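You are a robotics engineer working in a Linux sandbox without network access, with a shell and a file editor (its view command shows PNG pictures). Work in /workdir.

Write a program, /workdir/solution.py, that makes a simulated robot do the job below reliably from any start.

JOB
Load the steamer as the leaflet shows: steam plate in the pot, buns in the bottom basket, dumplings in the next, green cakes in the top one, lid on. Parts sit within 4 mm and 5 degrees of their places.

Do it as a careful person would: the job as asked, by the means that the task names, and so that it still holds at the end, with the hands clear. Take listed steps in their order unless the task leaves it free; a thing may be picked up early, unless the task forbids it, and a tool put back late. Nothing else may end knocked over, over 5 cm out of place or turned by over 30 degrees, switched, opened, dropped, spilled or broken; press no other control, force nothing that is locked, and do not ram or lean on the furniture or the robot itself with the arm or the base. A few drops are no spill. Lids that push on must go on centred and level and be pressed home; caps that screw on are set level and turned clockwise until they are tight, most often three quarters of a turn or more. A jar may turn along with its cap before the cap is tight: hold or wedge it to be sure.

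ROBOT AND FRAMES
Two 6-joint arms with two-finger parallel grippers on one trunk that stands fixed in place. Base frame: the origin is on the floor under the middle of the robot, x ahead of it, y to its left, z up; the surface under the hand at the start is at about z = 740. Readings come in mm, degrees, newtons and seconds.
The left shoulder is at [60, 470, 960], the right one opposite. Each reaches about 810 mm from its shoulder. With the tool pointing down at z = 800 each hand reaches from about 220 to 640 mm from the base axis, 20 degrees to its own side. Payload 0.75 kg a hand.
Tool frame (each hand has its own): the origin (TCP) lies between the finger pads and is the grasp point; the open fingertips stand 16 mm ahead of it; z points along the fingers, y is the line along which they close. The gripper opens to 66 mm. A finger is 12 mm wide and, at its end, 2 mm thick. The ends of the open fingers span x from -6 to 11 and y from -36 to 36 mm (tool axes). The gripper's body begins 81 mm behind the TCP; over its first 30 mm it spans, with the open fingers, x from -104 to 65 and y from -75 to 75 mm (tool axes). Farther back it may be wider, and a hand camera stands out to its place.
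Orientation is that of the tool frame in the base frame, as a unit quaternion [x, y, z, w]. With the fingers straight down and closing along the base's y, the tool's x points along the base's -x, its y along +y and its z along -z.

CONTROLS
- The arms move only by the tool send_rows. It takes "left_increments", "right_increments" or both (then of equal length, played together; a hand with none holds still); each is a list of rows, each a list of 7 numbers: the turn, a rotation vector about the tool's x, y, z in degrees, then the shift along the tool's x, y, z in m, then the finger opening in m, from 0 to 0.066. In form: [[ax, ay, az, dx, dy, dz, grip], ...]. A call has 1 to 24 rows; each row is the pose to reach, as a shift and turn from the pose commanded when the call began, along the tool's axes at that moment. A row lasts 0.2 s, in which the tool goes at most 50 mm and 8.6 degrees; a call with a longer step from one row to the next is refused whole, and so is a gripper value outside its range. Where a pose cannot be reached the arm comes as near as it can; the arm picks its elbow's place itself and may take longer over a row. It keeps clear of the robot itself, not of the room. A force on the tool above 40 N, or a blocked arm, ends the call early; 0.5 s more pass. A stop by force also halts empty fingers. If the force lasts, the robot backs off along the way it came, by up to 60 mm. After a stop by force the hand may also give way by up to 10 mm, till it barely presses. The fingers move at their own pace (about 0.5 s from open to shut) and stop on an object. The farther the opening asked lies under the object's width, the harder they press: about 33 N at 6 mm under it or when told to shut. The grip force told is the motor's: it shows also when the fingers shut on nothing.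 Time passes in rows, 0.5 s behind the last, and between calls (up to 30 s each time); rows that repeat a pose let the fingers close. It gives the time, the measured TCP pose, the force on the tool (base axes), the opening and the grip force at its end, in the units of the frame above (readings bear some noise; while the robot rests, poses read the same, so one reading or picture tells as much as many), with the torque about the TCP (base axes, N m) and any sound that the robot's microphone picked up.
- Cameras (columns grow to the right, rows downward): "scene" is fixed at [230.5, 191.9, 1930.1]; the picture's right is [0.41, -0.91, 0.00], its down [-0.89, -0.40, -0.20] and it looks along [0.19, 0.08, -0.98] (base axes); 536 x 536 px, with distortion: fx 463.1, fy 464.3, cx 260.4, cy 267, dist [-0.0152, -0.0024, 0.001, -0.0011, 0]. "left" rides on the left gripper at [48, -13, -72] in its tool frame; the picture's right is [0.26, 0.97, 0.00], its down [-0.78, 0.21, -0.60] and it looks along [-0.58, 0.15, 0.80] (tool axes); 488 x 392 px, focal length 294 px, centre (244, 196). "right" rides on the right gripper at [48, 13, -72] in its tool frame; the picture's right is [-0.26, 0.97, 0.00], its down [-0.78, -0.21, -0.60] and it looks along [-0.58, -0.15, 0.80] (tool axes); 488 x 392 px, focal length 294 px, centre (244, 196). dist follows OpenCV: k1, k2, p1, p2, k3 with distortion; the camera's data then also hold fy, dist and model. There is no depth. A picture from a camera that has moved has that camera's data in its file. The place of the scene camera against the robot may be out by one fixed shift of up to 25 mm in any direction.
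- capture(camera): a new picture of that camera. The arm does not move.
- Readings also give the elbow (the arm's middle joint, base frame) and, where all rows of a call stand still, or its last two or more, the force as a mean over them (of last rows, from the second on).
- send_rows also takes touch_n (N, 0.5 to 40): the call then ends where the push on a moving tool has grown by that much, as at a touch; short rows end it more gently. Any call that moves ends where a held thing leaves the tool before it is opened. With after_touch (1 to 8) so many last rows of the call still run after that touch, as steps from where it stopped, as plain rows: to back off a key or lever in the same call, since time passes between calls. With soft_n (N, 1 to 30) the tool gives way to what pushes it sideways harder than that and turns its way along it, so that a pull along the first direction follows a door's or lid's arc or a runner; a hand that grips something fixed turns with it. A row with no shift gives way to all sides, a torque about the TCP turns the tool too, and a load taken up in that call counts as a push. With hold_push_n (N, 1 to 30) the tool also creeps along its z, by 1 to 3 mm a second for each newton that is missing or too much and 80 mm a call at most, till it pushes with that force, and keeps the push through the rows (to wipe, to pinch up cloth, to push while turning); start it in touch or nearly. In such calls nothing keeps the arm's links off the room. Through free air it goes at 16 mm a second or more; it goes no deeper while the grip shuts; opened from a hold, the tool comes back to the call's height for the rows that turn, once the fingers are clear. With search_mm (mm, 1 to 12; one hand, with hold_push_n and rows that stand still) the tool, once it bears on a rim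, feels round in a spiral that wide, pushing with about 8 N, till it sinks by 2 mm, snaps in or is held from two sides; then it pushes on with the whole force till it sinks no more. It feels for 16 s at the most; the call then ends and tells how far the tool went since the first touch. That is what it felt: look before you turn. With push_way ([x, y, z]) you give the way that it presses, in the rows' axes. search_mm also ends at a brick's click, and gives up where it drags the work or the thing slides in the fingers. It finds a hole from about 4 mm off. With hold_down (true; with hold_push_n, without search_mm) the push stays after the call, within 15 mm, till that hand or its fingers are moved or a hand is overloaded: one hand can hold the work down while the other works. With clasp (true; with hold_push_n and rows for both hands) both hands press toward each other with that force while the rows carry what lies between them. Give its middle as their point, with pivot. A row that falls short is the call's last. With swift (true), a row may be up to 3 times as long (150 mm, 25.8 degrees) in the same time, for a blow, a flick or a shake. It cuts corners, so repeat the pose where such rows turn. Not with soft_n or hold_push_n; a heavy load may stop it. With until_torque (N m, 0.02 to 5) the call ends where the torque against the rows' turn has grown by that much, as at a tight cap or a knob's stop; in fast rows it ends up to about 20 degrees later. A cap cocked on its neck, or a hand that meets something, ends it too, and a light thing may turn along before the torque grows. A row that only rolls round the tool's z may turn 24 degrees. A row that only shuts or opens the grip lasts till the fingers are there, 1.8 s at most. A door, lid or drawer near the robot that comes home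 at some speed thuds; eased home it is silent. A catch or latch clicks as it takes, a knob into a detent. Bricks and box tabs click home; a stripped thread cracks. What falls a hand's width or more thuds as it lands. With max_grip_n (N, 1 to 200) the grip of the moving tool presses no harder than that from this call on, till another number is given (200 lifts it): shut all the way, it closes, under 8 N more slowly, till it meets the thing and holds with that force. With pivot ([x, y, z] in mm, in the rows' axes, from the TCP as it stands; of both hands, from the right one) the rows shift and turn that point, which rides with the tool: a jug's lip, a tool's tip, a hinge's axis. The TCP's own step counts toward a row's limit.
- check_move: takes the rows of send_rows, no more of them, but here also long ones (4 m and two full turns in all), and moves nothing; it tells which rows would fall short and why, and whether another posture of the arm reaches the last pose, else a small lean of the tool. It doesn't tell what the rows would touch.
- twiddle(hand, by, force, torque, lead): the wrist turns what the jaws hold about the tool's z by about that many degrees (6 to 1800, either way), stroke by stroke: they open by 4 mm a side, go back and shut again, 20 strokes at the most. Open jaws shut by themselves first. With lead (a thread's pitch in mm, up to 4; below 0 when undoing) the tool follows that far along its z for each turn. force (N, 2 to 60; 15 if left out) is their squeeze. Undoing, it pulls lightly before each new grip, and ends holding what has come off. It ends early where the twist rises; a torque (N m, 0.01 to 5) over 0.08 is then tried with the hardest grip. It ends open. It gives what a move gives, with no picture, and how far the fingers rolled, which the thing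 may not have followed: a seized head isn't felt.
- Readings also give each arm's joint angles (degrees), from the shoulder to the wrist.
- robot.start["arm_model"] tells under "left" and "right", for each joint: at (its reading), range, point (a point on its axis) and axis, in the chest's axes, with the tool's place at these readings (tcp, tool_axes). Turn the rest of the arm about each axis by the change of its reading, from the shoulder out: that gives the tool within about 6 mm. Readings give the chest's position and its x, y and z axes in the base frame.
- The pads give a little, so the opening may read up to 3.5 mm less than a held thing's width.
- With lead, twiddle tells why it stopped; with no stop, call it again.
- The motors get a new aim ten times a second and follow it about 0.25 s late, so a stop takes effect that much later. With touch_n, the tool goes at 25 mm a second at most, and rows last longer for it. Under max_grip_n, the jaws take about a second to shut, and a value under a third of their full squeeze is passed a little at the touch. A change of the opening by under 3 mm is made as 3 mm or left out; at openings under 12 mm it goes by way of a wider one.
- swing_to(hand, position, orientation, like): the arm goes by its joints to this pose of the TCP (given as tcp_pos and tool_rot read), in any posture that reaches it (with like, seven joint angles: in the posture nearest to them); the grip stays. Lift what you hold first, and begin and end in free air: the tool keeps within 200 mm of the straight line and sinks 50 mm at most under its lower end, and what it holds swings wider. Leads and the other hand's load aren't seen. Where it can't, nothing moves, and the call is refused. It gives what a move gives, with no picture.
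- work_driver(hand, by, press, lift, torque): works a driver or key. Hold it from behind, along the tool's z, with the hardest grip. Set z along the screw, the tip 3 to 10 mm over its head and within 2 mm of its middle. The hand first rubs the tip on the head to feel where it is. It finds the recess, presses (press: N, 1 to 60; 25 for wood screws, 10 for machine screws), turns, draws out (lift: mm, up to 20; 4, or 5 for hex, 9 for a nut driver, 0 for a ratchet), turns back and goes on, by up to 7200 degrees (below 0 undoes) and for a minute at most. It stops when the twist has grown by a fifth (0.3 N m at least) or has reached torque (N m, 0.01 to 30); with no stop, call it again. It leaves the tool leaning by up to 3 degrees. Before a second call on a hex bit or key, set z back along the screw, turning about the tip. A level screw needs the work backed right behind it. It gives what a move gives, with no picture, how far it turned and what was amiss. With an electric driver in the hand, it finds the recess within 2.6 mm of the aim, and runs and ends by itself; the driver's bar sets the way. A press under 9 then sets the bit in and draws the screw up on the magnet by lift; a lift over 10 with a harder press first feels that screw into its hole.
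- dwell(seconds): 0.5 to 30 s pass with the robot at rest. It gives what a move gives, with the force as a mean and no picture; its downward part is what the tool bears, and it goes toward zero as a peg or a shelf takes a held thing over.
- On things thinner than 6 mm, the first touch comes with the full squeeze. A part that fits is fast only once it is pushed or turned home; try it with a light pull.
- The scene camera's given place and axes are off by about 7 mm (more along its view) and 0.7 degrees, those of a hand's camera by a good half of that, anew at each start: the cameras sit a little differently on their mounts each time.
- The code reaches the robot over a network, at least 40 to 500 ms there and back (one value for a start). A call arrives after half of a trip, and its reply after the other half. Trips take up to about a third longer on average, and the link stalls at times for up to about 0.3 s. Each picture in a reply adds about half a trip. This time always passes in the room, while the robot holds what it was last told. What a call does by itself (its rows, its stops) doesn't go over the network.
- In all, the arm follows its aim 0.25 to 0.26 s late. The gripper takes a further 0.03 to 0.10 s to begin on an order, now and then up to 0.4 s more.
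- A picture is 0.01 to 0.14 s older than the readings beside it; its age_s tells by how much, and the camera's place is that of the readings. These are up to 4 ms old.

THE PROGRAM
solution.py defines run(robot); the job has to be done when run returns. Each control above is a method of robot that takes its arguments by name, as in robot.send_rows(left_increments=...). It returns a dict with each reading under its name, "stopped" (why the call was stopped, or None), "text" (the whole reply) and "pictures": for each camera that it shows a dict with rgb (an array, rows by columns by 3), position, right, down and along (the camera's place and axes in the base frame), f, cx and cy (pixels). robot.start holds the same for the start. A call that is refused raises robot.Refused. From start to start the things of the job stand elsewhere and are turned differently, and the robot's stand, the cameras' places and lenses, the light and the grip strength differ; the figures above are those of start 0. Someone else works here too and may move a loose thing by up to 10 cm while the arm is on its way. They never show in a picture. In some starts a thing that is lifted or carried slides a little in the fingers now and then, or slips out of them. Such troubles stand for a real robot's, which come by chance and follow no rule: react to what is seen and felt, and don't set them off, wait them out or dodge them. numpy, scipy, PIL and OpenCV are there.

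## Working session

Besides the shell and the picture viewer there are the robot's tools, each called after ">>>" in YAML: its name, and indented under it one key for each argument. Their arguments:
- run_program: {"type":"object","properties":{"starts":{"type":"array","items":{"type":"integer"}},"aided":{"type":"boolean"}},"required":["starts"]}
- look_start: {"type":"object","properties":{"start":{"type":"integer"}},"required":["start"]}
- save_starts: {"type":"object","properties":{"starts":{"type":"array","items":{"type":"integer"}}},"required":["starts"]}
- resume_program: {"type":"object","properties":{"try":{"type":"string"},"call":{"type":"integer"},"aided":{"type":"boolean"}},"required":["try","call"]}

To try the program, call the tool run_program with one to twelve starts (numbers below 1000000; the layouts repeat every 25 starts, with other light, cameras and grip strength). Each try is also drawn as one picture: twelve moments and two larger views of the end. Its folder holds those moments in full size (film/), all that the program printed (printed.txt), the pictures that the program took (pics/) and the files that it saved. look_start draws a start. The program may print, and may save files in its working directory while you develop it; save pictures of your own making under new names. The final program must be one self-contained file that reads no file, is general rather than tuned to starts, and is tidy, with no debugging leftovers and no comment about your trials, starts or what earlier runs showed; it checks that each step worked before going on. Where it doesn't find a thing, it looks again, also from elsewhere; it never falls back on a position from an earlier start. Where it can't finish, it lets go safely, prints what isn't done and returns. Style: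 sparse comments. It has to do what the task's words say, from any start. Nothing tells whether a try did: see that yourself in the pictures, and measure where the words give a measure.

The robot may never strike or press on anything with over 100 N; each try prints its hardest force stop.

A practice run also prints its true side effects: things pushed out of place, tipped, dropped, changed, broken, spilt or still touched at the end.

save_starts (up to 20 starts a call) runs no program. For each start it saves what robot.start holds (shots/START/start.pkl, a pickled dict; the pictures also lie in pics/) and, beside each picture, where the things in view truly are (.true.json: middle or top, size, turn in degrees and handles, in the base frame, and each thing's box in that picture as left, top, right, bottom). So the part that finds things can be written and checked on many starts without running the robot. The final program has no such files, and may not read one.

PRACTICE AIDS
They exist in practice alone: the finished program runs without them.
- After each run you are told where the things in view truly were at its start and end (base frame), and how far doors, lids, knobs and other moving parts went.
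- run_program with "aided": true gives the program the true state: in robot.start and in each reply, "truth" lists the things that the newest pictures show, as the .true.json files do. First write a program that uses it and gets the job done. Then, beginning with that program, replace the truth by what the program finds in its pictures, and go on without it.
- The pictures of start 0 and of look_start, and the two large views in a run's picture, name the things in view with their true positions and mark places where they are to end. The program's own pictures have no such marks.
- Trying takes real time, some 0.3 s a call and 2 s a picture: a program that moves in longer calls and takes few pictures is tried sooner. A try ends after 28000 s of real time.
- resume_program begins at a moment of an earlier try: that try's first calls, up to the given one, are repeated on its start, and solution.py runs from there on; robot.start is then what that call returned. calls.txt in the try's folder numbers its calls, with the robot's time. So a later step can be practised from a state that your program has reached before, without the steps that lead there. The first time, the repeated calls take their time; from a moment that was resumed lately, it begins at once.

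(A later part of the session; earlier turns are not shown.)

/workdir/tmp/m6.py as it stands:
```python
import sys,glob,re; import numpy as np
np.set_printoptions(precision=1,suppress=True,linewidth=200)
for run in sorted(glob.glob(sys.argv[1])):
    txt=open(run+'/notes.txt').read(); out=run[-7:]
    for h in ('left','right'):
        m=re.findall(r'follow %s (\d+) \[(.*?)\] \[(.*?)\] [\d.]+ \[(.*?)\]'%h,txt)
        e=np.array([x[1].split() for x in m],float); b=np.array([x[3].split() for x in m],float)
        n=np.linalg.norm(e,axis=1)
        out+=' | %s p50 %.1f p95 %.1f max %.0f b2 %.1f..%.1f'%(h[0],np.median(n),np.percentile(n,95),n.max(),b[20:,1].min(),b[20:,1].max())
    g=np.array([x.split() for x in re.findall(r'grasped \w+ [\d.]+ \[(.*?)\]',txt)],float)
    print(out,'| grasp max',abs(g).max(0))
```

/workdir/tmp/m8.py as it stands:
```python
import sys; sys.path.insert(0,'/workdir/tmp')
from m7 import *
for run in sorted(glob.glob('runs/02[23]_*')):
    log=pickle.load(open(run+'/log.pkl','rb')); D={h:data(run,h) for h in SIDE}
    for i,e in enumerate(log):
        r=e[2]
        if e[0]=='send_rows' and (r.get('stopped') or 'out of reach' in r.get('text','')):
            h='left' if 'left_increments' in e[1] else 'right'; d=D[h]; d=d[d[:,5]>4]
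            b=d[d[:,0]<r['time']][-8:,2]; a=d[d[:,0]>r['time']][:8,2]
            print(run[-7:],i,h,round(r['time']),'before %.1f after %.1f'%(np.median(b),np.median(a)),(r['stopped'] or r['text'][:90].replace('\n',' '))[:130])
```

>>> run_program:
  starts: [86,96,97,98,99,100,101,102,103,104,105,106]

```text
start 86: the program ran to its end; ended at 1761 s after 800 calls; force stops 0; side effects: none; picture: runs/025_start86/film.png
truly, at the start (base frame, mm): steamer pot middle [565.0, 250.0, 788.0], turned -30.0 degrees; steam plate middle [633.0, -165.0, 751.0], turned 174.0 degrees; bamboo steamer basket middle [570.0, 455.0, 766.0], turned -90.0 degrees; frozen white bun middle [274.0, 278.0, 761.0], turned 38.0 degrees; frozen white bun middle [402.0, 277.0, 764.0], turned -51.0 degrees; frozen white bun middle [327.0, 195.0, 764.0], turned -14.0 degrees; frozen white bun middle [405.0, 198.0, 764.0], turned 23.0 degrees; bamboo steamer basket middle [544.0, 650.0, 766.0], turned -84.0 degrees; frozen yellow dumpling middle [330.0, 124.0, 764.0], turned -88.0 degrees; frozen yellow dumpling middle [408.0, 127.0, 764.0], turned -51.0 degrees; frozen yellow dumpling middle [333.0, 53.0, 764.0], turned -14.0 degrees; frozen yellow dumpling middle [454.0, -182.0, 764.0], turned 10.0 degrees; frozen yellow dumpling middle [310.0, -12.0, 764.0], turned -150.0 degrees; bamboo steamer basket middle [375.0, 445.0, 766.0], turned -40.0 degrees; frozen green rice cake middle [413.0, -15.0, 758.0], turned -88.0 degrees; frozen green rice cake middle [278.0, -90.0, 750.0], turned 143.0 degrees
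truly, at the end (base frame, mm): steamer pot middle [565.0, 250.0, 788.0], turned -30.0 degrees; bamboo steamer basket middle [564.0, 249.0, 856.0], turned -31.0 degrees; bamboo steamer basket middle [564.0, 250.0, 946.0], turned 150.0 degrees; bamboo steamer basket middle [564.0, 249.0, 901.0], turned -31.0 degrees; bamboo steamer lid middle [565.0, 249.0, 988.0], turned -78.0 degrees
trying again: the plate had been moved
trying again: the cake slipped out of the fingers
the steamer is loaded
calls 801 real 2225 cpu 198

start 96: the program ran to its end; ended at 2227 s after 993 calls; force stops 0; side effects: none; picture: runs/025_start96/film.png
truly, at the start (base frame, mm): steamer pot middle [515.0, 200.0, 788.0], turned -30.0 degrees; steam plate middle [550.0, -188.0, 751.0], turned -89.0 degrees; bamboo steamer basket middle [520.0, 405.0, 766.0], turned -90.0 degrees; frozen white bun middle [284.0, 221.0, 764.0], turned -90.0 degrees; frozen white bun middle [362.0, 221.0, 764.0], turned -53.0 degrees; frozen white bun middle [284.0, 142.0, 764.0], turned -16.0 degrees; frozen white bun middle [362.0, 142.0, 764.0], turned 21.0 degrees; bamboo steamer basket middle [465.0, 700.0, 766.0], turned 174.0 degrees; frozen yellow dumpling middle [284.0, 71.0, 764.0], turned -90.0 degrees; frozen yellow dumpling middle [251.0, 18.0, 764.0], turned 0.0 degrees; frozen yellow dumpling middle [325.0, -36.0, 764.0], turned -51.0 degrees; frozen yellow dumpling middle [271.0, -124.0, 764.0], turned 56.0 degrees; frozen yellow dumpling middle [258.0, -57.0, 764.0], turned -90.0 degrees; bamboo steamer basket middle [325.0, 395.0, 766.0], turned -40.0 degrees; frozen green rice cake middle [296.0, -244.0, 758.0], turned -93.0 degrees; frozen green rice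 cake middle [467.0, -328.0, 750.0], turned -14.0 degrees
truly, at the end (base frame, mm): steamer pot middle [515.0, 200.0, 788.0], turned -30.0 degrees; bamboo steamer basket middle [514.0, 202.0, 856.0], turned -30.0 degrees; bamboo steamer basket middle [515.0, 201.0, 948.0], turned 151.0 degrees; bamboo steamer basket middle [512.0, 203.0, 901.0], turned -29.0 degrees; bamboo steamer lid middle [516.0, 200.0, 990.0], turned -95.0 degrees
the steamer is loaded
calls 994 real 2750 cpu 245

start 97: the program ran to its end; ended at 2690 s after 1010 calls; force stops 0; side effects: none; picture: runs/025_start97/film.png
truly, at the start (base frame, mm): steamer pot middle [515.0, 150.0, 788.0], turned -30.0 degrees; steam plate middle [656.0, -244.0, 751.0], turned -178.0 degrees; bamboo steamer basket middle [542.0, 363.0, 766.0], turned -88.0 degrees; frozen white bun middle [284.0, 171.0, 764.0], turned -90.0 degrees; frozen white bun middle [362.0, 171.0, 764.0], turned -53.0 degrees; frozen white bun middle [284.0, 92.0, 764.0], turned -16.0 degrees; frozen white bun middle [362.0, 92.0, 764.0], turned 21.0 degrees; bamboo steamer basket middle [429.0, 609.0, 766.0], turned -35.0 degrees; frozen yellow dumpling middle [284.0, 21.0, 764.0], turned -90.0 degrees; frozen yellow dumpling middle [362.0, 21.0, 764.0], turned -53.0 degrees; frozen yellow dumpling middle [300.0, -31.0, 764.0], turned -91.0 degrees; frozen yellow dumpling middle [362.0, -50.0, 764.0], turned 21.0 degrees; frozen yellow dumpling middle [284.0, -121.0, 764.0], turned 58.0 degrees; bamboo steamer basket middle [325.0, 345.0, 766.0], turned -40.0 degrees; frozen green rice cake middle [409.0, -185.0, 755.0], turned -82.0 degrees; frozen green rice cake middle [329.0, -355.0, 750.0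], turned 170.0 degrees
truly, at the end (base frame, mm): steamer pot middle [565.0, 190.0, 788.0], turned -31.0 degrees; bamboo steamer basket middle [566.0, 190.0, 856.0], turned -31.0 degrees; bamboo steamer basket middle [565.0, 191.0, 946.0], turned -31.0 degrees; bamboo steamer basket middle [564.0, 191.0, 901.0], turned -32.0 degrees; bamboo steamer lid middle [566.0, 190.0, 988.0], turned -55.0 degrees
trying again: the pot had been moved
trying again: the cake slipped out of the fingers
trying again: the cake slipped out of the fingers
the steamer is loaded
calls 1011 real 3097 cpu 343

start 98: the program ran to its end; ended at 1766 s after 822 calls; force stops 0; side effects: none; picture: runs/025_start98/film.png
truly, at the start (base frame, mm): steamer pot middle [615.0, 249.0, 788.0], turned -26.0 degrees; steam plate middle [584.0, -143.0, 751.0], turned -88.0 degrees; bamboo steamer basket middle [641.0, 494.0, 766.0], turned -93.0 degrees; frozen white bun middle [384.0, 271.0, 764.0], turned -90.0 degrees; frozen white bun middle [462.0, 271.0, 764.0], turned -53.0 degrees; frozen white bun middle [384.0, 192.0, 764.0], turned -16.0 degrees; frozen white bun middle [462.0, 192.0, 764.0], turned 21.0 degrees; bamboo steamer basket middle [640.0, 727.0, 766.0], turned 175.0 degrees; frozen yellow dumpling middle [384.0, 121.0, 764.0], turned -90.0 degrees; frozen yellow dumpling middle [453.0, 100.0, 764.0], turned 88.0 degrees; frozen yellow dumpling middle [384.0, 50.0, 764.0], turned -16.0 degrees; frozen yellow dumpling middle [487.0, 19.0, 764.0], turned 99.0 degrees; frozen yellow dumpling middle [384.0, -21.0, 764.0], turned 58.0 degrees; bamboo steamer basket middle [425.0, 445.0, 766.0], turned -40.0 degrees; frozen green rice cake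 middle [416.0, -258.0, 750.0], turned 94.0 degrees; frozen green rice cake middle [474.0, -56.0, 758.0], turned 174.0 degrees
truly, at the end (base frame, mm): steamer pot middle [589.0, 288.0, 788.0], turned -27.0 degrees; bamboo steamer basket middle [587.0, 288.0, 856.0], turned -26.0 degrees; bamboo steamer basket middle [590.0, 289.0, 946.0], turned 153.0 degrees; bamboo steamer basket middle [588.0, 290.0, 901.0], turned -27.0 degrees; bamboo steamer lid middle [591.0, 288.0, 988.0], turned -84.0 degrees
the steamer is loaded
calls 823 real 2147 cpu 172

start 99: the program ran to its end; ended at 1909 s after 866 calls; force stops 0; side effects: none; picture: runs/025_start99/film.png
truly, at the start (base frame, mm): steamer pot middle [565.0, 200.0, 788.0], turned -30.0 degrees; steam plate middle [652.0, -216.0, 751.0], turned -42.0 degrees; bamboo steamer basket middle [570.0, 405.0, 766.0], turned -90.0 degrees; frozen white bun middle [334.0, 221.0, 764.0], turned -90.0 degrees; frozen white bun middle [412.0, 221.0, 764.0], turned -53.0 degrees; frozen white bun middle [288.0, 133.0, 762.0], turned 25.0 degrees; frozen white bun middle [412.0, 142.0, 764.0], turned 21.0 degrees; bamboo steamer basket middle [557.0, 685.0, 766.0], turned 68.0 degrees; frozen yellow dumpling middle [286.0, 57.0, 761.0], turned -72.0 degrees; frozen yellow dumpling middle [466.0, 24.0, 762.0], turned 90.0 degrees; frozen yellow dumpling middle [359.0, 4.0, 764.0], turned 179.0 degrees; frozen yellow dumpling middle [405.0, -50.0, 764.0], turned 14.0 degrees; frozen yellow dumpling middle [334.0, -71.0, 764.0], turned 58.0 degrees; bamboo steamer basket middle [375.0, 395.0, 766.0], turned -40.0 degrees; frozen green rice cake middle [505.0, -227.0, 750.0], turned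 -146.0 degrees; frozen green rice cake middle [361.0, -348.0, 750.0], turned 12.0 degrees
truly, at the end (base frame, mm): steamer pot middle [565.0, 200.0, 788.0], turned -30.0 degrees; bamboo steamer basket middle [566.0, 200.0, 856.0], turned -30.0 degrees; bamboo steamer basket middle [564.0, 200.0, 946.0], turned -30.0 degrees; bamboo steamer basket middle [565.0, 200.0, 901.0], turned -32.0 degrees; bamboo steamer lid middle [565.0, 199.0, 988.0], turned -89.0 degrees
the steamer is loaded
calls 867 real 2429 cpu 287

start 100: the program ran to its end; ended at 2188 s after 865 calls; force stops 0; side effects: none; picture: runs/025_start100/film.png
truly, at the start (base frame, mm): steamer pot middle [565.0, 300.0, 788.0], turned -30.0 degrees; steam plate middle [681.0, -119.0, 751.0], turned 92.0 degrees; bamboo steamer basket middle [581.0, 515.0, 766.0], turned -94.0 degrees; frozen white bun middle [319.0, 315.0, 764.0], turned -166.0 degrees; frozen white bun middle [412.0, 321.0, 764.0], turned -53.0 degrees; frozen white bun middle [334.0, 242.0, 764.0], turned -16.0 degrees; frozen white bun middle [412.0, 242.0, 764.0], turned 21.0 degrees; bamboo steamer basket middle [479.0, 775.0, 766.0], turned -164.0 degrees; frozen yellow dumpling middle [501.0, -67.0, 756.0], turned -134.0 degrees; frozen yellow dumpling middle [432.0, 113.0, 764.0], turned -155.0 degrees; frozen yellow dumpling middle [346.0, 110.0, 764.0], turned 79.0 degrees; frozen yellow dumpling middle [378.0, -213.0, 756.0], turned -37.0 degrees; frozen yellow dumpling middle [393.0, 8.0, 764.0], turned -125.0 degrees; bamboo steamer basket middle [375.0, 495.0, 766.0], turned -40.0 degrees; frozen green rice cake middle [303.0, -42.0, 758.0], turned -26.0 degrees; frozen green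 rice cake middle [565.0, -160.0, 750.0], turned -106.0 degrees
truly, at the end (base frame, mm): steamer pot middle [565.0, 300.0, 788.0], turned -30.0 degrees; bamboo steamer basket middle [564.0, 299.0, 856.0], turned -31.0 degrees; bamboo steamer basket middle [564.0, 299.0, 946.0], turned 149.0 degrees; bamboo steamer basket middle [565.0, 300.0, 901.0], turned -31.0 degrees; bamboo steamer lid middle [566.0, 299.0, 988.0], turned -64.0 degrees
trying again: the dumpling had been moved
trying again: the plate slipped out of the fingers
trying again: something is in the way of the basket
the steamer is loaded
calls 866 real 2666 cpu 231

start 101: the program ran to its end; ended at 1634 s after 750 calls; force stops 0; side effects: none; picture: runs/025_start101/film.png
truly, at the start (base frame, mm): steamer pot middle [515.0, 200.0, 788.0], turned -30.0 degrees; steam plate middle [567.0, -215.0, 751.0], turned 94.0 degrees; bamboo steamer basket middle [553.0, 427.0, 766.0], turned -89.0 degrees; frozen white bun middle [233.0, 223.0, 761.0], turned -155.0 degrees; frozen white bun middle [362.0, 221.0, 764.0], turned -53.0 degrees; frozen white bun middle [261.0, 121.0, 764.0], turned 85.0 degrees; frozen white bun middle [362.0, 142.0, 764.0], turned 21.0 degrees; bamboo steamer basket middle [412.0, 643.0, 766.0], turned -86.0 degrees; frozen yellow dumpling middle [456.0, -273.0, 756.0], turned 10.0 degrees; frozen yellow dumpling middle [362.0, 71.0, 764.0], turned -53.0 degrees; frozen yellow dumpling middle [230.0, 49.0, 756.0], turned 113.0 degrees; frozen yellow dumpling middle [287.0, 1.0, 764.0], turned -175.0 degrees; frozen yellow dumpling middle [299.0, -136.0, 764.0], turned 118.0 degrees; bamboo steamer basket middle [325.0, 395.0,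 766.0], turned -40.0 degrees; frozen green rice cake middle [362.0, -71.0, 758.0], turned -90.0 degrees; frozen green rice cake middle [237.0, -134.0, 755.0], turned -13.0 degrees
truly, at the end (base frame, mm): steamer pot middle [515.0, 200.0, 788.0], turned -30.0 degrees; bamboo steamer basket middle [514.0, 200.0, 856.0], turned -30.0 degrees; bamboo steamer basket middle [514.0, 201.0, 946.0], turned 151.0 degrees; bamboo steamer basket middle [514.0, 200.0, 901.0], turned -31.0 degrees; bamboo steamer lid middle [515.0, 200.0, 988.0], turned -70.0 degrees
trying again: the bun had been moved
the steamer is loaded
calls 751 real 2099 cpu 214

start 102: the program ran to its end; ended at 1678 s after 754 calls; force stops 0; side effects: none; picture: runs/025_start102/film.png
truly, at the start (base frame, mm): steamer pot middle [565.0, 300.0, 788.0], turned -30.0 degrees; steam plate middle [599.0, -88.0, 751.0], turned -170.0 degrees; bamboo steamer basket middle [619.0, 540.0, 766.0], turned -88.0 degrees; frozen white bun middle [328.0, 328.0, 764.0], turned -91.0 degrees; frozen white bun middle [406.0, 326.0, 764.0], turned -54.0 degrees; frozen white bun middle [327.0, 249.0, 764.0], turned -17.0 degrees; frozen white bun middle [405.0, 247.0, 764.0], turned 20.0 degrees; bamboo steamer basket middle [591.0, 777.0, 766.0], turned 146.0 degrees; frozen yellow dumpling middle [344.0, -10.0, 764.0], turned 92.0 degrees; frozen yellow dumpling middle [403.0, 176.0, 764.0], turned -54.0 degrees; frozen yellow dumpling middle [304.0, 105.0, 764.0], turned -58.0 degrees; frozen yellow dumpling middle [477.0, -37.0, 756.0], turned -46.0 degrees; frozen yellow dumpling middle [333.0, -266.0, 756.0], turned -73.0 degrees; bamboo steamer basket middle [384.0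, 501.0, 766.0], turned -36.0 degrees; frozen green rice cake middle [352.0, -74.0, 758.0], turned -135.0 degrees; frozen green rice cake middle [420.0, -114.0, 758.0], turned -93.0 degrees
truly, at the end (base frame, mm): steamer pot middle [565.0, 300.0, 788.0], turned -30.0 degrees; bamboo steamer basket middle [566.0, 300.0, 856.0], turned -31.0 degrees; bamboo steamer basket middle [566.0, 299.0, 946.0], turned 149.0 degrees; bamboo steamer basket middle [564.0, 301.0, 901.0], turned -33.0 degrees; bamboo steamer lid middle [566.0, 299.0, 988.0], turned -63.0 degrees
the steamer is loaded
calls 755 real 2110 cpu 203

start 103: the program ran to its end; ended at 2851 s after 1259 calls; force stops 0; side effects: none; picture: runs/025_start103/film.png
truly, at the start (base frame, mm): steamer pot middle [615.0, 150.0, 788.0], turned -30.0 degrees; steam plate middle [608.0, -253.0, 751.0], turned 174.0 degrees; bamboo steamer basket middle [656.0, 379.0, 766.0], turned 174.0 degrees; frozen white bun middle [366.0, 165.0, 764.0], turned -89.0 degrees; frozen white bun middle [444.0, 166.0, 764.0], turned -52.0 degrees; frozen white bun middle [367.0, 86.0, 764.0], turned -15.0 degrees; frozen white bun middle [445.0, 87.0, 764.0], turned 22.0 degrees; bamboo steamer basket middle [467.0, 607.0, 766.0], turned 2.0 degrees; frozen yellow dumpling middle [369.0, 15.0, 764.0], turned -89.0 degrees; frozen yellow dumpling middle [447.0, 16.0, 764.0], turned -52.0 degrees; frozen yellow dumpling middle [382.0, -42.0, 764.0], turned -75.0 degrees; frozen yellow dumpling middle [447.0, -87.0, 764.0], turned -4.0 degrees; frozen yellow dumpling middle [363.0, -284.0, 764.0], turned 4.0 degrees; bamboo steamer basket middle [425.0, 345.0, 766.0], turned -40.0 degrees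; frozen green rice cake middle [427.0, -392.0, 750.0], turned 50.0 degrees; frozen green rice cake middle [464.0, -247.0, 758.0], turned 27.0 degrees
truly, at the end (base frame, mm): steamer pot middle [575.0, 174.0, 788.0], turned -29.0 degrees; bamboo steamer basket middle [575.0, 175.0, 856.0], turned 151.0 degrees; bamboo steamer basket middle [574.0, 177.0, 946.0], turned -30.0 degrees; bamboo steamer basket middle [573.0, 177.0, 901.0], turned -29.0 degrees; bamboo steamer lid middle [575.0, 176.0, 988.0], turned -23.0 degrees
trying again: the plate slipped out of the fingers
trying again: the dumpling slipped out of the fingers
trying again: the cake slipped out of the fingers
trying again: the cake slipped out of the fingers
trying again: the cake slipped out of the fingers
the steamer is loaded
calls 1260 real 3554 cpu 354

start 104: the program ran to its end; ended at 2224 s after 847 calls; force stops 0; side effects: none; picture: runs/025_start104/film.png
truly, at the start (base frame, mm): steamer pot middle [565.0, 200.0, 788.0], turned -30.0 degrees; steam plate middle [635.0, -263.0, 751.0], turned -104.0 degrees; bamboo steamer basket middle [595.0, 433.0, 766.0], turned -87.0 degrees; frozen white bun middle [334.0, 221.0, 764.0], turned -90.0 degrees; frozen white bun middle [412.0, 221.0, 764.0], turned -53.0 degrees; frozen white bun middle [334.0, 142.0, 764.0], turned -16.0 degrees; frozen white bun middle [412.0, 142.0, 764.0], turned 21.0 degrees; bamboo steamer basket middle [575.0, 668.0, 766.0], turned -128.0 degrees; frozen yellow dumpling middle [318.0, 76.0, 764.0], turned -20.0 degrees; frozen yellow dumpling middle [412.0, 71.0, 764.0], turned -53.0 degrees; frozen yellow dumpling middle [349.0, -33.0, 764.0], turned 110.0 degrees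; frozen yellow dumpling middle [412.0, 0.0, 764.0], turned 21.0 degrees; frozen yellow dumpling middle [344.0, -105.0, 764.0], turned -160.0 degrees; bamboo steamer basket middle [375.0, 395.0, 766.0], turned -40.0 degrees; frozen green rice cake middle [421.0, -80.0, 758.0], turned 75.0 degrees; frozen green rice cake middle [342.0, -183.0, 758.0], turned -40.0 degrees
truly, at the end (base frame, mm): steamer pot middle [565.0, 200.0, 788.0], turned -30.0 degrees; bamboo steamer basket middle [565.0, 200.0, 856.0], turned -30.0 degrees; bamboo steamer basket middle [562.0, 200.0, 946.0], turned 151.0 degrees; bamboo steamer basket middle [564.0, 200.0, 901.0], turned -30.0 degrees; bamboo steamer lid middle [563.0, 200.0, 988.0], turned -52.0 degrees
the steamer is loaded
calls 848 real 2710 cpu 242

start 105: the program ran to its end; ended at 2020 s after 942 calls; force stops 0; side effects: none; picture: runs/025_start105/film.png
truly, at the start (base frame, mm): steamer pot middle [615.0, 200.0, 788.0], turned -30.0 degrees; steam plate middle [712.0, -212.0, 751.0], turned -68.0 degrees; bamboo steamer basket middle [637.0, 411.0, 766.0], turned -88.0 degrees; frozen white bun middle [384.0, 221.0, 764.0], turned -90.0 degrees; frozen white bun middle [462.0, 221.0, 764.0], turned -53.0 degrees; frozen white bun middle [384.0, 142.0, 764.0], turned -16.0 degrees; frozen white bun middle [462.0, 142.0, 764.0], turned 21.0 degrees; bamboo steamer basket middle [563.0, 672.0, 766.0], turned 82.0 degrees; frozen yellow dumpling middle [384.0, 71.0, 764.0], turned -90.0 degrees; frozen yellow dumpling middle [552.0, -195.0, 756.0], turned 132.0 degrees; frozen yellow dumpling middle [384.0, 0.0, 764.0], turned -16.0 degrees; frozen yellow dumpling middle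 [583.0, -131.0, 756.0], turned -3.0 degrees; frozen yellow dumpling middle [497.0, -346.0, 756.0], turned 19.0 degrees; bamboo steamer basket middle [425.0, 395.0, 766.0], turned -40.0 degrees; frozen green rice cake middle [549.0, -263.0, 750.0], turned 176.0 degrees; frozen green rice cake middle [384.0, -142.0, 758.0], turned -53.0 degrees
truly, at the end (base frame, mm): steamer pot middle [591.0, 234.0, 788.0], turned -32.0 degrees; bamboo steamer basket middle [590.0, 234.0, 856.0], turned -33.0 degrees; bamboo steamer basket middle [591.0, 235.0, 946.0], turned -32.0 degrees; bamboo steamer basket middle [589.0, 236.0, 901.0], turned -32.0 degrees; bamboo steamer lid middle [592.0, 234.0, 988.0], turned -110.0 degrees
the steamer is loaded
calls 943 real 2428 cpu 196

start 106: the program ran to its end; ended at 1934 s after 875 calls; force stops 0; side effects: none; picture: runs/025_start106/film.png
truly, at the start (base frame, mm): steamer pot middle [565.0, 150.0, 788.0], turned -30.0 degrees; steam plate middle [660.0, -238.0, 751.0], turned -164.0 degrees; bamboo steamer basket middle [570.0, 355.0, 766.0], turned -90.0 degrees; frozen white bun middle [328.0, 171.0, 764.0], turned -89.0 degrees; frozen white bun middle [406.0, 172.0, 764.0], turned -52.0 degrees; frozen white bun middle [281.0, 58.0, 761.0], turned 94.0 degrees; frozen white bun middle [407.0, 93.0, 764.0], turned 22.0 degrees; bamboo steamer basket middle [553.0, 541.0, 766.0], turned -48.0 degrees; frozen yellow dumpling middle [339.0, -177.0, 764.0], turned -53.0 degrees; frozen yellow dumpling middle [409.0, 22.0, 764.0], turned -52.0 degrees; frozen yellow dumpling middle [354.0, -49.0, 764.0], turned -92.0 degrees; frozen yellow dumpling middle [280.0, -244.0, 756.0], turned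 -83.0 degrees; frozen yellow dumpling middle [341.0, -341.0, 756.0], turned -76.0 degrees; bamboo steamer basket middle [375.0, 345.0, 766.0], turned -40.0 degrees; frozen green rice cake middle [411.0, -120.0, 758.0], turned -89.0 degrees; frozen green rice cake middle [282.0, -35.0, 755.0], turned 14.0 degrees
truly, at the end (base frame, mm): steamer pot middle [535.0, 182.0, 788.0], turned -34.0 degrees; bamboo steamer basket middle [534.0, 182.0, 856.0], turned -34.0 degrees; bamboo steamer basket middle [535.0, 179.0, 946.0], turned -34.0 degrees; bamboo steamer basket middle [534.0, 181.0, 901.0], turned -34.0 degrees; bamboo steamer lid middle [534.0, 180.0, 988.0], turned -65.0 degrees
trying again: the bun slipped out of the fingers
trying again: the dumpling slipped out of the fingers
the steamer is loaded
calls 876 real 2373 cpu 235
```

```bash
cd /workdir; sed -i "s#runs/02\[23\]_\*#runs/025_*#" tmp/m8.py; python3 tmp/m8.py 2>/dev/null | cut -c1-70; python3 tmp/m6.py 'runs/025*'; grep -v '   follow\|   route' runs/025_start96/notes.txt | grep -i 'sits\|measure\|basket\|lid\|pot' | cut -c1-190 | tail -60
```

```text
tart100 102 right 316 before -0.1 after -0.1 stopped in row 6 (right h
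tart103 174 left 454 before -0.1 after 0.0 stopped in row 8 (left hand
tart103 505 left 1135 before -0.1 after -0.1 stopped in row 9 (left ha
tart103 850 right 1891 before 0.5 after 0.0 stopped in row 8 (right ha
tart103 926 right 2064 before 0.1 after 0.0 stopped in row 9 (right ha
tart103 974 left 2176 before 0.1 after -0.1 stopped in row 8 (left han
tart106 268 left 627 before 0.0 after -0.0 stopped in row 8 (left hand
tart106 556 left 1252 before -0.2 after -0.2 stopped in row 8 (left ha
start86 676 left 1500 before 0.2 after -0.0 stopped in row 8 (left han
start97 610 right 1574 before 0.0 after -0.1 stopped in row 8 (right h
start97 749 left 1931 before 0.1 after 0.1 stopped in row 11 (left han
tart100 | l p50 1.5 p95 4.2 max 14 b2 -0.6..0.4 | r p50 1.4 p95 4.8 max 6 b2 -0.3..0.1 | grasp max [3.  1.8 2.4]
tart101 | l p50 1.0 p95 2.8 max 5 b2 -0.2..0.4 | r p50 1.1 p95 2.7 max 3 b2 -0.2..0.1 | grasp max [2.1 1.3 3.4]
tart102 | l p50 1.6 p95 3.7 max 7 b2 -0.4..0.2 | r p50 1.3 p95 2.7 max 4 b2 -0.1..0.2 | grasp max [2.6 3.  3.4]
tart103 | l p50 1.7 p95 5.2 max 10 b2 -0.5..0.3 | r p50 2.0 p95 4.9 max 8 b2 -0.2..0.7 | grasp max [2.9 1.8 3.6]
tart104 | l p50 1.6 p95 3.8 max 6 b2 -0.3..0.6 | r p50 1.6 p95 4.2 max 5 b2 -0.3..0.2 | grasp max [2.4 1.7 3.5]
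tart105 | l p50 1.9 p95 4.8 max 11 b2 -0.4..0.6 | r p50 1.7 p95 5.3 max 7 b2 -0.3..0.2 | grasp max [6.7 2.2 7.1]
tart106 | l p50 1.3 p95 3.5 max 9 b2 -0.4..0.3 | r p50 1.2 p95 3.2 max 6 b2 -0.1..0.3 | grasp max [2.7 1.5 2.5]
start86 | l p50 1.9 p95 5.0 max 8 b2 -0.4..0.5 | r p50 1.4 p95 2.6 max 4 b2 -0.2..0.1 | grasp max [4.5 1.8 4.6]
start96 | l p50 2.0 p95 4.3 max 9 b2 -0.2..0.4 | r p50 1.5 p95 3.1 max 5 b2 -0.4..0.1 | grasp max [3.6 3.6 6.2]
start97 | l p50 1.5 p95 3.6 max 6 b2 -0.4..0.4 | r p50 1.3 p95 3.4 max 4 b2 -0.2..0.5 | grasp max [3.1 2.3 4. ]
start98 | l p50 1.5 p95 3.5 max 15 b2 -0.5..0.2 | r p50 1.5 p95 3.5 max 5 b2 -0.3..0.1 | grasp max [4.2 2.3 3.6]
start99 | l p50 1.5 p95 3.6 max 6 b2 -0.2..0.4 | r p50 1.6 p95 4.4 max 5 b2 -0.1..0.2 | grasp max [2.4 2.  2.8]
619   plan left basket grasp 7 yaw 310.00 cost 1.69 1.78
621   refit basket [506.2 201.4 946.3] [0.1 0.  0. ] tilt 0.43 match 0.81 463
621   refit lid [507.9  -7.3 762.3] [ 0.   1.  -0.1] tilt 0.17 match 0.75 185
625 grasped basket 10.30 [-0.8 -0.5 -0.9]
644   pot [508.6 198.1 740. ] [-0.1  0.1 -0. ] 0.85 99 [[-12.0, 164.0, 391.0], [-146.0, 70.0, 392.0], [-135.0, -90.0, 398.0]]
645   refit basket [508.9 197.6 948.4] [-0.  -0.3  1.9] tilt 2.40 match 0.76 616
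645 SEATED basket [-0.6  0.6  2. ] pot [-0.6  0.7] 2.28 2.00 3
687   basket [-0.  -0.1  0.1] 0.81 461
687 SEATED basket [-0.6  0.6  2. ] pot [-0.6  0.7] 2.28 2.00 4
732   basket [-0.4  0.  -0.1] 0.79 460
732 SEATED basket [-0.6  0.6  2. ] pot [-0.6  0.7] 2.28 2.00 4
776   basket [ 0.1 -0.2 -0.2] 0.83 406
776 SEATED basket [-0.6  0.6  2. ] pot [-0.6  0.7] 2.28 2.00 4
823   basket [ 0.1 -0.2 -0.6] 0.79 458
823 SEATED basket [-0.6  0.6  2. ] pot [-0.6  0.7] 2.28 2.00 4
865   basket [-0.2 -0.  -0.4] 0.81 437
865 SEATED basket [-0.6  0.6  2. ] pot [-0.6  0.7] 2.28 2.00 4
872   pot [508.6 197.9 740. ] [ 0.  -0.2 -0. ] 0.82 99 [[-15.0, 163.0, 391.0], [-147.0, 70.0, 394.0], [-137.0, -91.0, 398.0]]
873   refit basket [508.8 197.7 948.3] [-0.1  0.3 -0.1] tilt 2.46 match 0.75 630
873 SEATED basket [-0.7  1.   1.9] pot [-0.8  1. ] 2.34 1.50 4
873   plan left lid grasp 6 yaw 320.00 cost 6.93 6.93
873 TRANSFER left lid [507.8  -7.3 739.3] [509.1 197.6 967.3] 0.00
873   plan left lid grasp 6 yaw 320.00 cost 6.93 6.93
875   refit lid [507.7  -6.6 763. ] [-0.2  0.7  0.7] tilt 0.45 match 0.78 216
875   plan left lid grasp 6 yaw 320.00 cost 6.95 6.95
877   refit lid [507.8  -6.5 762.5] [ 0.1  0.1 -0.5] tilt 0.63 match 0.78 489
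881 grasped lid 24.90 [-2.8  1.1 -2.1]
901   pot [508.6 197.9 740. ] [0.1 0.1 0. ] 0.79 104 [[-13.0, 164.0, 415.0], [-146.0, 72.0, 414.0], [-135.0, -91.0, 416.0]]
902   refit lid [510.6 197.4 989.9] [ 1.4 -0.2 -0.4] tilt 2.27 match 0.70 583
902 SEATED lid [ 0.8  0.4 -0.4] pot [0.8 0.4] 2.13 0.00 0
902   plan left lid grasp 4 yaw 330.00 cost 5.12 5.12
902 TRANSFER left lid [509.9 198.1 966.9] [509.1 197.7 967.3] 0.00
902   plan left lid grasp 4 yaw 330.00 cost 5.12 5.12
905   refit lid [510.8 197.4 989.5] [ 0.2 -0.  -0.4] tilt 2.32 match 0.73 221
905   plan left lid grasp 4 yaw 330.00 cost 5.13 5.13
907   refit lid [510.6 197.6 989.7] [-0.1  0.2  0.3] tilt 2.28 match 0.77 479
911 grasped lid 24.90 [ 1.  -0.1  1.2]
932   pot [508.7 197.9 740. ] [ 0.1 -0.   0. ] 0.83 103 [[-16.0, 163.0, 418.0], [-146.0, 70.0, 415.0], [-136.0, -90.0, 417.0]]
933   refit lid [509.2 198.7 989.8] [ 0.   1.  -0.5] tilt 2.26 match 0.71 586
933 SEATED lid [-0.7  1.6 -0.5] pot [-0.7  1.6] 2.12 0.00 1
933   plan left lid grasp 4 yaw 330.00 cost 5.12 5.12
933 TRANSFER left lid [508.5 199.3 966.8] [509.2 197.7 967.3] 0.00
933   plan left lid grasp 4 yaw 330.00 cost 5.12 5.12
936   refit lid [509.1 198.6 989.8] [-0.1 -0.1 -0. ] tilt 2.30 match 0.74 219
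936   plan left lid grasp 4 yaw 330.00 cost 5.12 5.12
938   refit lid [509.1 198.7 989.8] [ 0.   0.1 -0. ] tilt 2.24 match 0.76 480
942 grasped lid 24.90 [-0.1 -0.5 -0. ]
962   pot [508.8 198.  740. ] [0.1 0.1 0. ] 0.82 103 [[-15.0, 162.0, 417.0], [-148.0, 71.0, 414.0], [-136.0, -91.0, 418.0]]
963   refit lid [509.4 197.1 989.8] [ 0.1 -0.7 -0.5] tilt 2.16 match 0.69 582
963 SEATED lid [-0.5 -0.1 -0.5] pot [-0.5 -0.1] 2.02 0.00 2
963   plan left lid grasp 4 yaw 330.00 cost 5.12 5.12
963 TRANSFER left lid [508.7 197.7 966.8] [509.3 197.8 967.3] 0.00
963   plan left lid grasp 4 yaw 330.00 cost 5.12 5.12
966   refit lid [509.6 196.7 989.7] [ 0.2 -0.4 -0.1] tilt 2.04 match 0.73 205
966   plan left lid grasp 4 yaw 330.00 cost 5.12 5.12
968   refit lid [509.4 197.1 989.9] [-0.2  0.4  0.1] tilt 2.20 match 0.75 464
972 grasped lid 24.90 [-0.6 -0.1 -1.2]
992   pot [508.7 198.1 740.1] [-0.1  0.   0. ] 0.80 103 [[-13.0, 163.0, 415.0], [-147.0, 70.0, 413.0], [-135.0, -90.0, 416.0]]
993   refit lid [510.7 197.9 989.8] [ 1.5  0.1 -0.6] tilt 2.07 match 0.70 585
993 SEATED lid [ 0.8  0.5 -0.5] pot [0.8 0.5] 1.93 0.00 3
```

```bash
cd /workdir && grep -v '   follow\|   route' runs/025_start96/notes.txt | grep 'SEATED\|grasped basket\|put basket\|held\|TRANSFER left basket' | grep -v 'bun\|dumpling\|cake' | cut -c1-170 | head -70; grep -n "SEATED" -B8 src/e_job.py | head -30;  grep -v '   follow\|   route' runs/025_start96/notes.txt | awk '$1>=480 && $1<=560' | grep -v 'plan\|  pot' | cut -c1-150 | head -50
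```

```text
146 SEATED plate [-0.8  0.6  0. ] pot [-0.8  0.6] 0.10 0.00 0
146 TRANSFER left basket [514.1 403.2 739.5] [508.6 198.  830.1] 0.00
154 grasped basket 10.60 [ 0.1 -0.6 -3.2]
175 SEATED basket [ 0.6  0.8 -0. ] pot [0.6 0.8] 0.16 0.00 0
204 SEATED basket [ 0.6  0.8 -0. ] pot [0.6 0.8] 0.16 0.00 4
231 SEATED basket [ 0.6  0.8 -0. ] pot [0.6 0.8] 0.16 0.00 4
258 SEATED basket [ 0.6  0.8 -0. ] pot [0.6 0.8] 0.16 0.00 4
289 SEATED basket [ 0.6  0.8 -0. ] pot [0.6 0.8] 0.16 0.00 4
317 SEATED basket [ 0.6  0.8 -0. ] pot [0.6 0.8] 0.16 0.00 4
339 SEATED basket [ 0.6  0.8 -0. ] pot [0.6 0.8] 0.16 0.00 4
346 SEATED basket [ 0.5  0.9 -0. ] pot [0.5 0.9] 0.23 0.50 4
346 TRANSFER left basket [319.3 393.7 740.1] [508.7 197.9 875. ] 0.00
354 grasped basket 10.80 [ 0.4 -0.3 -0.2]
371 SEATED basket [-0.9  0.7  0.8] pot [-0.8  0.7] 0.10 0.50 0
400 SEATED basket [-0.9  0.7  0.8] pot [-0.8  0.7] 0.10 0.50 4
425 SEATED basket [-0.9  0.7  0.8] pot [-0.8  0.7] 0.10 0.50 4
449 SEATED basket [-0.9  0.7  0.8] pot [-0.8  0.7] 0.10 0.50 4
474 SEATED basket [-0.9  0.7  0.8] pot [-0.8  0.7] 0.10 0.50 4
501 SEATED basket [-0.9  0.7  0.8] pot [-0.8  0.7] 0.10 0.50 4
524 SEATED basket [-0.9  0.7  0.8] pot [-0.8  0.7] 0.10 0.50 4
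532 SEATED basket [-0.7  0.8  0.5] pot [-0.7  0.9] 0.12 0.50 4
532 TRANSFER left basket [461.2 697.8 739.3] [508.8 197.7 920.4] 0.00
541 grasped basket 10.10 [-1.1 -0.6  0.3]
561 SEATED basket [ 2.4 -0.2  2. ] pot [ 2.4 -0.2] 1.64 0.50 0
561 TRANSFER left basket [511.4 197.3 922.4] [509.  197.5 920.5] 0.00
569 grasped basket 10.10 [0.6 0.  0.3]
588 SEATED basket [-2.5  1.7 -0.2] pot [-2.6  1.7] 0.07 1.50 1
588 TRANSFER left basket [506.4 199.5 920.3] [508.9 197.8 920.5] 0.00
596 grasped basket 10.80 [ 1.2 -0.8 -1. ]
617 SEATED basket [-3.2  3.8  0.1] pot [-3.2  3.9] 0.15 1.50 2
617 TRANSFER left basket [505.8 201.6 920.6] [509.  197.8 920.5] 0.00
625 grasped basket 10.30 [-0.8 -0.5 -0.9]
645 SEATED basket [-0.6  0.6  2. ] pot [-0.6  0.7] 2.28 2.00 3
687 SEATED basket [-0.6  0.6  2. ] pot [-0.6  0.7] 2.28 2.00 4
732 SEATED basket [-0.6  0.6  2. ] pot [-0.6  0.7] 2.28 2.00 4
776 SEATED basket [-0.6  0.6  2. ] pot [-0.6  0.7] 2.28 2.00 4
823 SEATED basket [-0.6  0.6  2. ] pot [-0.6  0.7] 2.28 2.00 4
865 SEATED basket [-0.6  0.6  2. ] pot [-0.6  0.7] 2.28 2.00 4
873 SEATED basket [-0.7  1.   1.9] pot [-0.8  1. ] 2.34 1.50 4
902 SEATED lid [ 0.8  0.4 -0.4] pot [0.8 0.4] 2.13 0.00 0
933 SEATED lid [-0.7  1.6 -0.5] pot [-0.7  1.6] 2.12 0.00 1
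963 SEATED lid [-0.5 -0.1 -0.5] pot [-0.5 -0.1] 2.02 0.00 2
993 SEATED lid [ 0.8  0.5 -0.5] pot [0.8 0.5] 1.93 0.00 3
730-    # ------------------------------------------------------------ the leaflet's steps
731-
732-    def sits(self, part, place, slack):
733-        """Whether the part is in its place, to a fine tolerance that each step of slack widens."""
734-        pot, goal = self.stack[0], place.thing()
735-        off = max(apart(part, goal), norm(self.to_axis(part.pos)) - max(norm(self.to_axis(place.base.pos)) - 2, 0))
736-        twist = 0 if place.yaw is None else abs(half_turn(part.yaw - pot.yaw))
737-        tilt = np.degrees(norm(part.axis - pot.axis))
738:        dbg('SEATED', part.kind, part.pos - goal.pos, 'pot', -self.to_axis(part.pos)[:2], float(tilt), float(twist), slack)
483 grasped dumpling 34.60 [ 0.4  1.2 -0.9]
483   inward [19.2 16.1 14. ] 0.52
487   load [-0.5 -0.3 -0.5] axis [ 0.9 -0.1 -0.2] match 0.62 50 34.60
487   put 7.98
490   wall [-0.3 -0.3  0. ]
491   load [-1.8  1.4 -0.9] axis [ 0.4  0.2 -0.1] match 0.58 49 34.60
493   load [-1.9  1.1 -1.2] axis [ 1.   0.3 -0.2] match 0.60 48 34.60
495   down [-0.1 -0.2 -0.3] 0.37
501   basket [-0.1  0.1 -0.7] 0.82 413
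501   refit dumpling [525.2 158.1 902.5] [0.1 0.1 0.3] tilt 0.28 match 0.70 131
501   refit dumpling [554.3 203.6 902.1] [ 0.   0.6 -0.4] tilt 1.14 match 0.71 129
501   refit dumpling [474.  170.7 903.1] [ 0.1  0.8 -0.1] tilt 1.78 match 0.67 127
501   refit dumpling [518.5 241.9 902.8] [ 0.5  0.8 -1. ] tilt 0.58 match 0.69 136
501 SEATED basket [-0.9  0.7  0.8] pot [-0.8  0.7] 0.10 0.50 4
501   lies dumpling [-0.5  0.3 -1.2] 0.28 0
501   lies dumpling [ 2.2  1.7 -1.6] 1.14 1
501   lies dumpling [-1.3  2.  -0.9] 1.78 0
501   lies dumpling [ 0.6  0.7 -1. ] 0.58 0
501   lean 0.00 4.00 [16.2 14.7 14.8 16.4 15.6 17.3 19.3 19.3 27.6 22.4]
501 TRANSFER left dumpling [ 331.6 -117.9  748.2] [470.6 220.6 889.4] 0.00
504   refit dumpling [ 332.3 -117.3  763.5] [0.7 0.6 0. ] tilt 0.28 match 0.66 68
504   refit cake [ 400.  -151.2  756.7] [0.1 0.  0.5] tilt 23.09 match 0.83 83
504   refit cake [ 287.8 -247.1  759.8] [-0.2  0.2 -0. ] tilt 0.74 match 0.78 88
506   refit dumpling [ 332.1 -117.7  763.3] [-0.2 -0.4 -0.2] tilt 0.30 match 0.64 136
506   refit cake [ 399.8 -151.6  756.3] [-0.1 -0.4 -0.4] tilt 23.61 match 0.75 80
511 grasped dumpling 34.60 [-2.9  0.2 -4.9]
513   load [0.7 0.3 0.2] axis [ 0.6  0.  -0.2] match 0.63 50 34.60
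513   put 7.68
515   wall [0.1 0.3 0. ]
516   load [-0.2  0.7 -0.7] axis [ 1.   0.5 -0.3] match 0.60 51 34.60
518   load [-0.6  0.9 -0.4] axis [ 1.6  0.3 -0.5] match 0.44 51 34.60
518   down [ 0.1 -0.3  3.8] 0.51
524   basket [ 0.1  0.  -0.5] 0.82 451
524   refit dumpling [525.6 157.8 902.6] [ 0.2 -0.2 -0.1] tilt 0.60 match 0.72 134
524   refit dumpling [554.2 202.9 902.3] [-0.3 -0.6  0. ] tilt 1.01 match 0.72 136
524   refit dumpling [474.4 170.4 903.1] [ 0.2 -0.2 -0.1] tilt 1.68 match 0.69 128
524   refit dumpling [518.9 241.8 902.7] [ 0.2 -0.  -0.2] tilt 0.67 match 0.66 136
524   refit dumpling [470.2 220.6 903. ] [-0.5  0.  -1.1] tilt 0.86 match 0.68 127
524 SEATED basket [-0.9  0.7  0.8] pot [-0.8  0.7] 0.10 0.50 4
524   lies dumpling [-0.2  0.1 -1.3] 0.60 0
524   lies dumpling [ 1.6  0.7 -1.5] 1.01 1
524   lies dumpling [-1.   1.8 -1. ] 1.68 0
524   lies dumpling [ 0.8  0.7 -1.2] 0.67 0
524   lies dumpling [-0.7  0.  -1.1] 0.86 0
532   wall [0.1 0.1 0. ]
532   handle 149.50 [ 0.1 -0.1]
532   refit basket [508.2 198.6 901.5] [ 0.2  0.1 -0.3] tilt 0.26 match 0.77 655
532 SEATED basket [-0.7  0.8  0.5] pot [-0.7  0.9] 0.12 0.50 4
532 TRANSFER left basket [461.2 697.8 739.3] [508.8 197.7 920.4] 0.00
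535   refit basket [461.  698.  766.4] [-0.3  0.1  1.1] tilt 0.13 match 0.90 210
```

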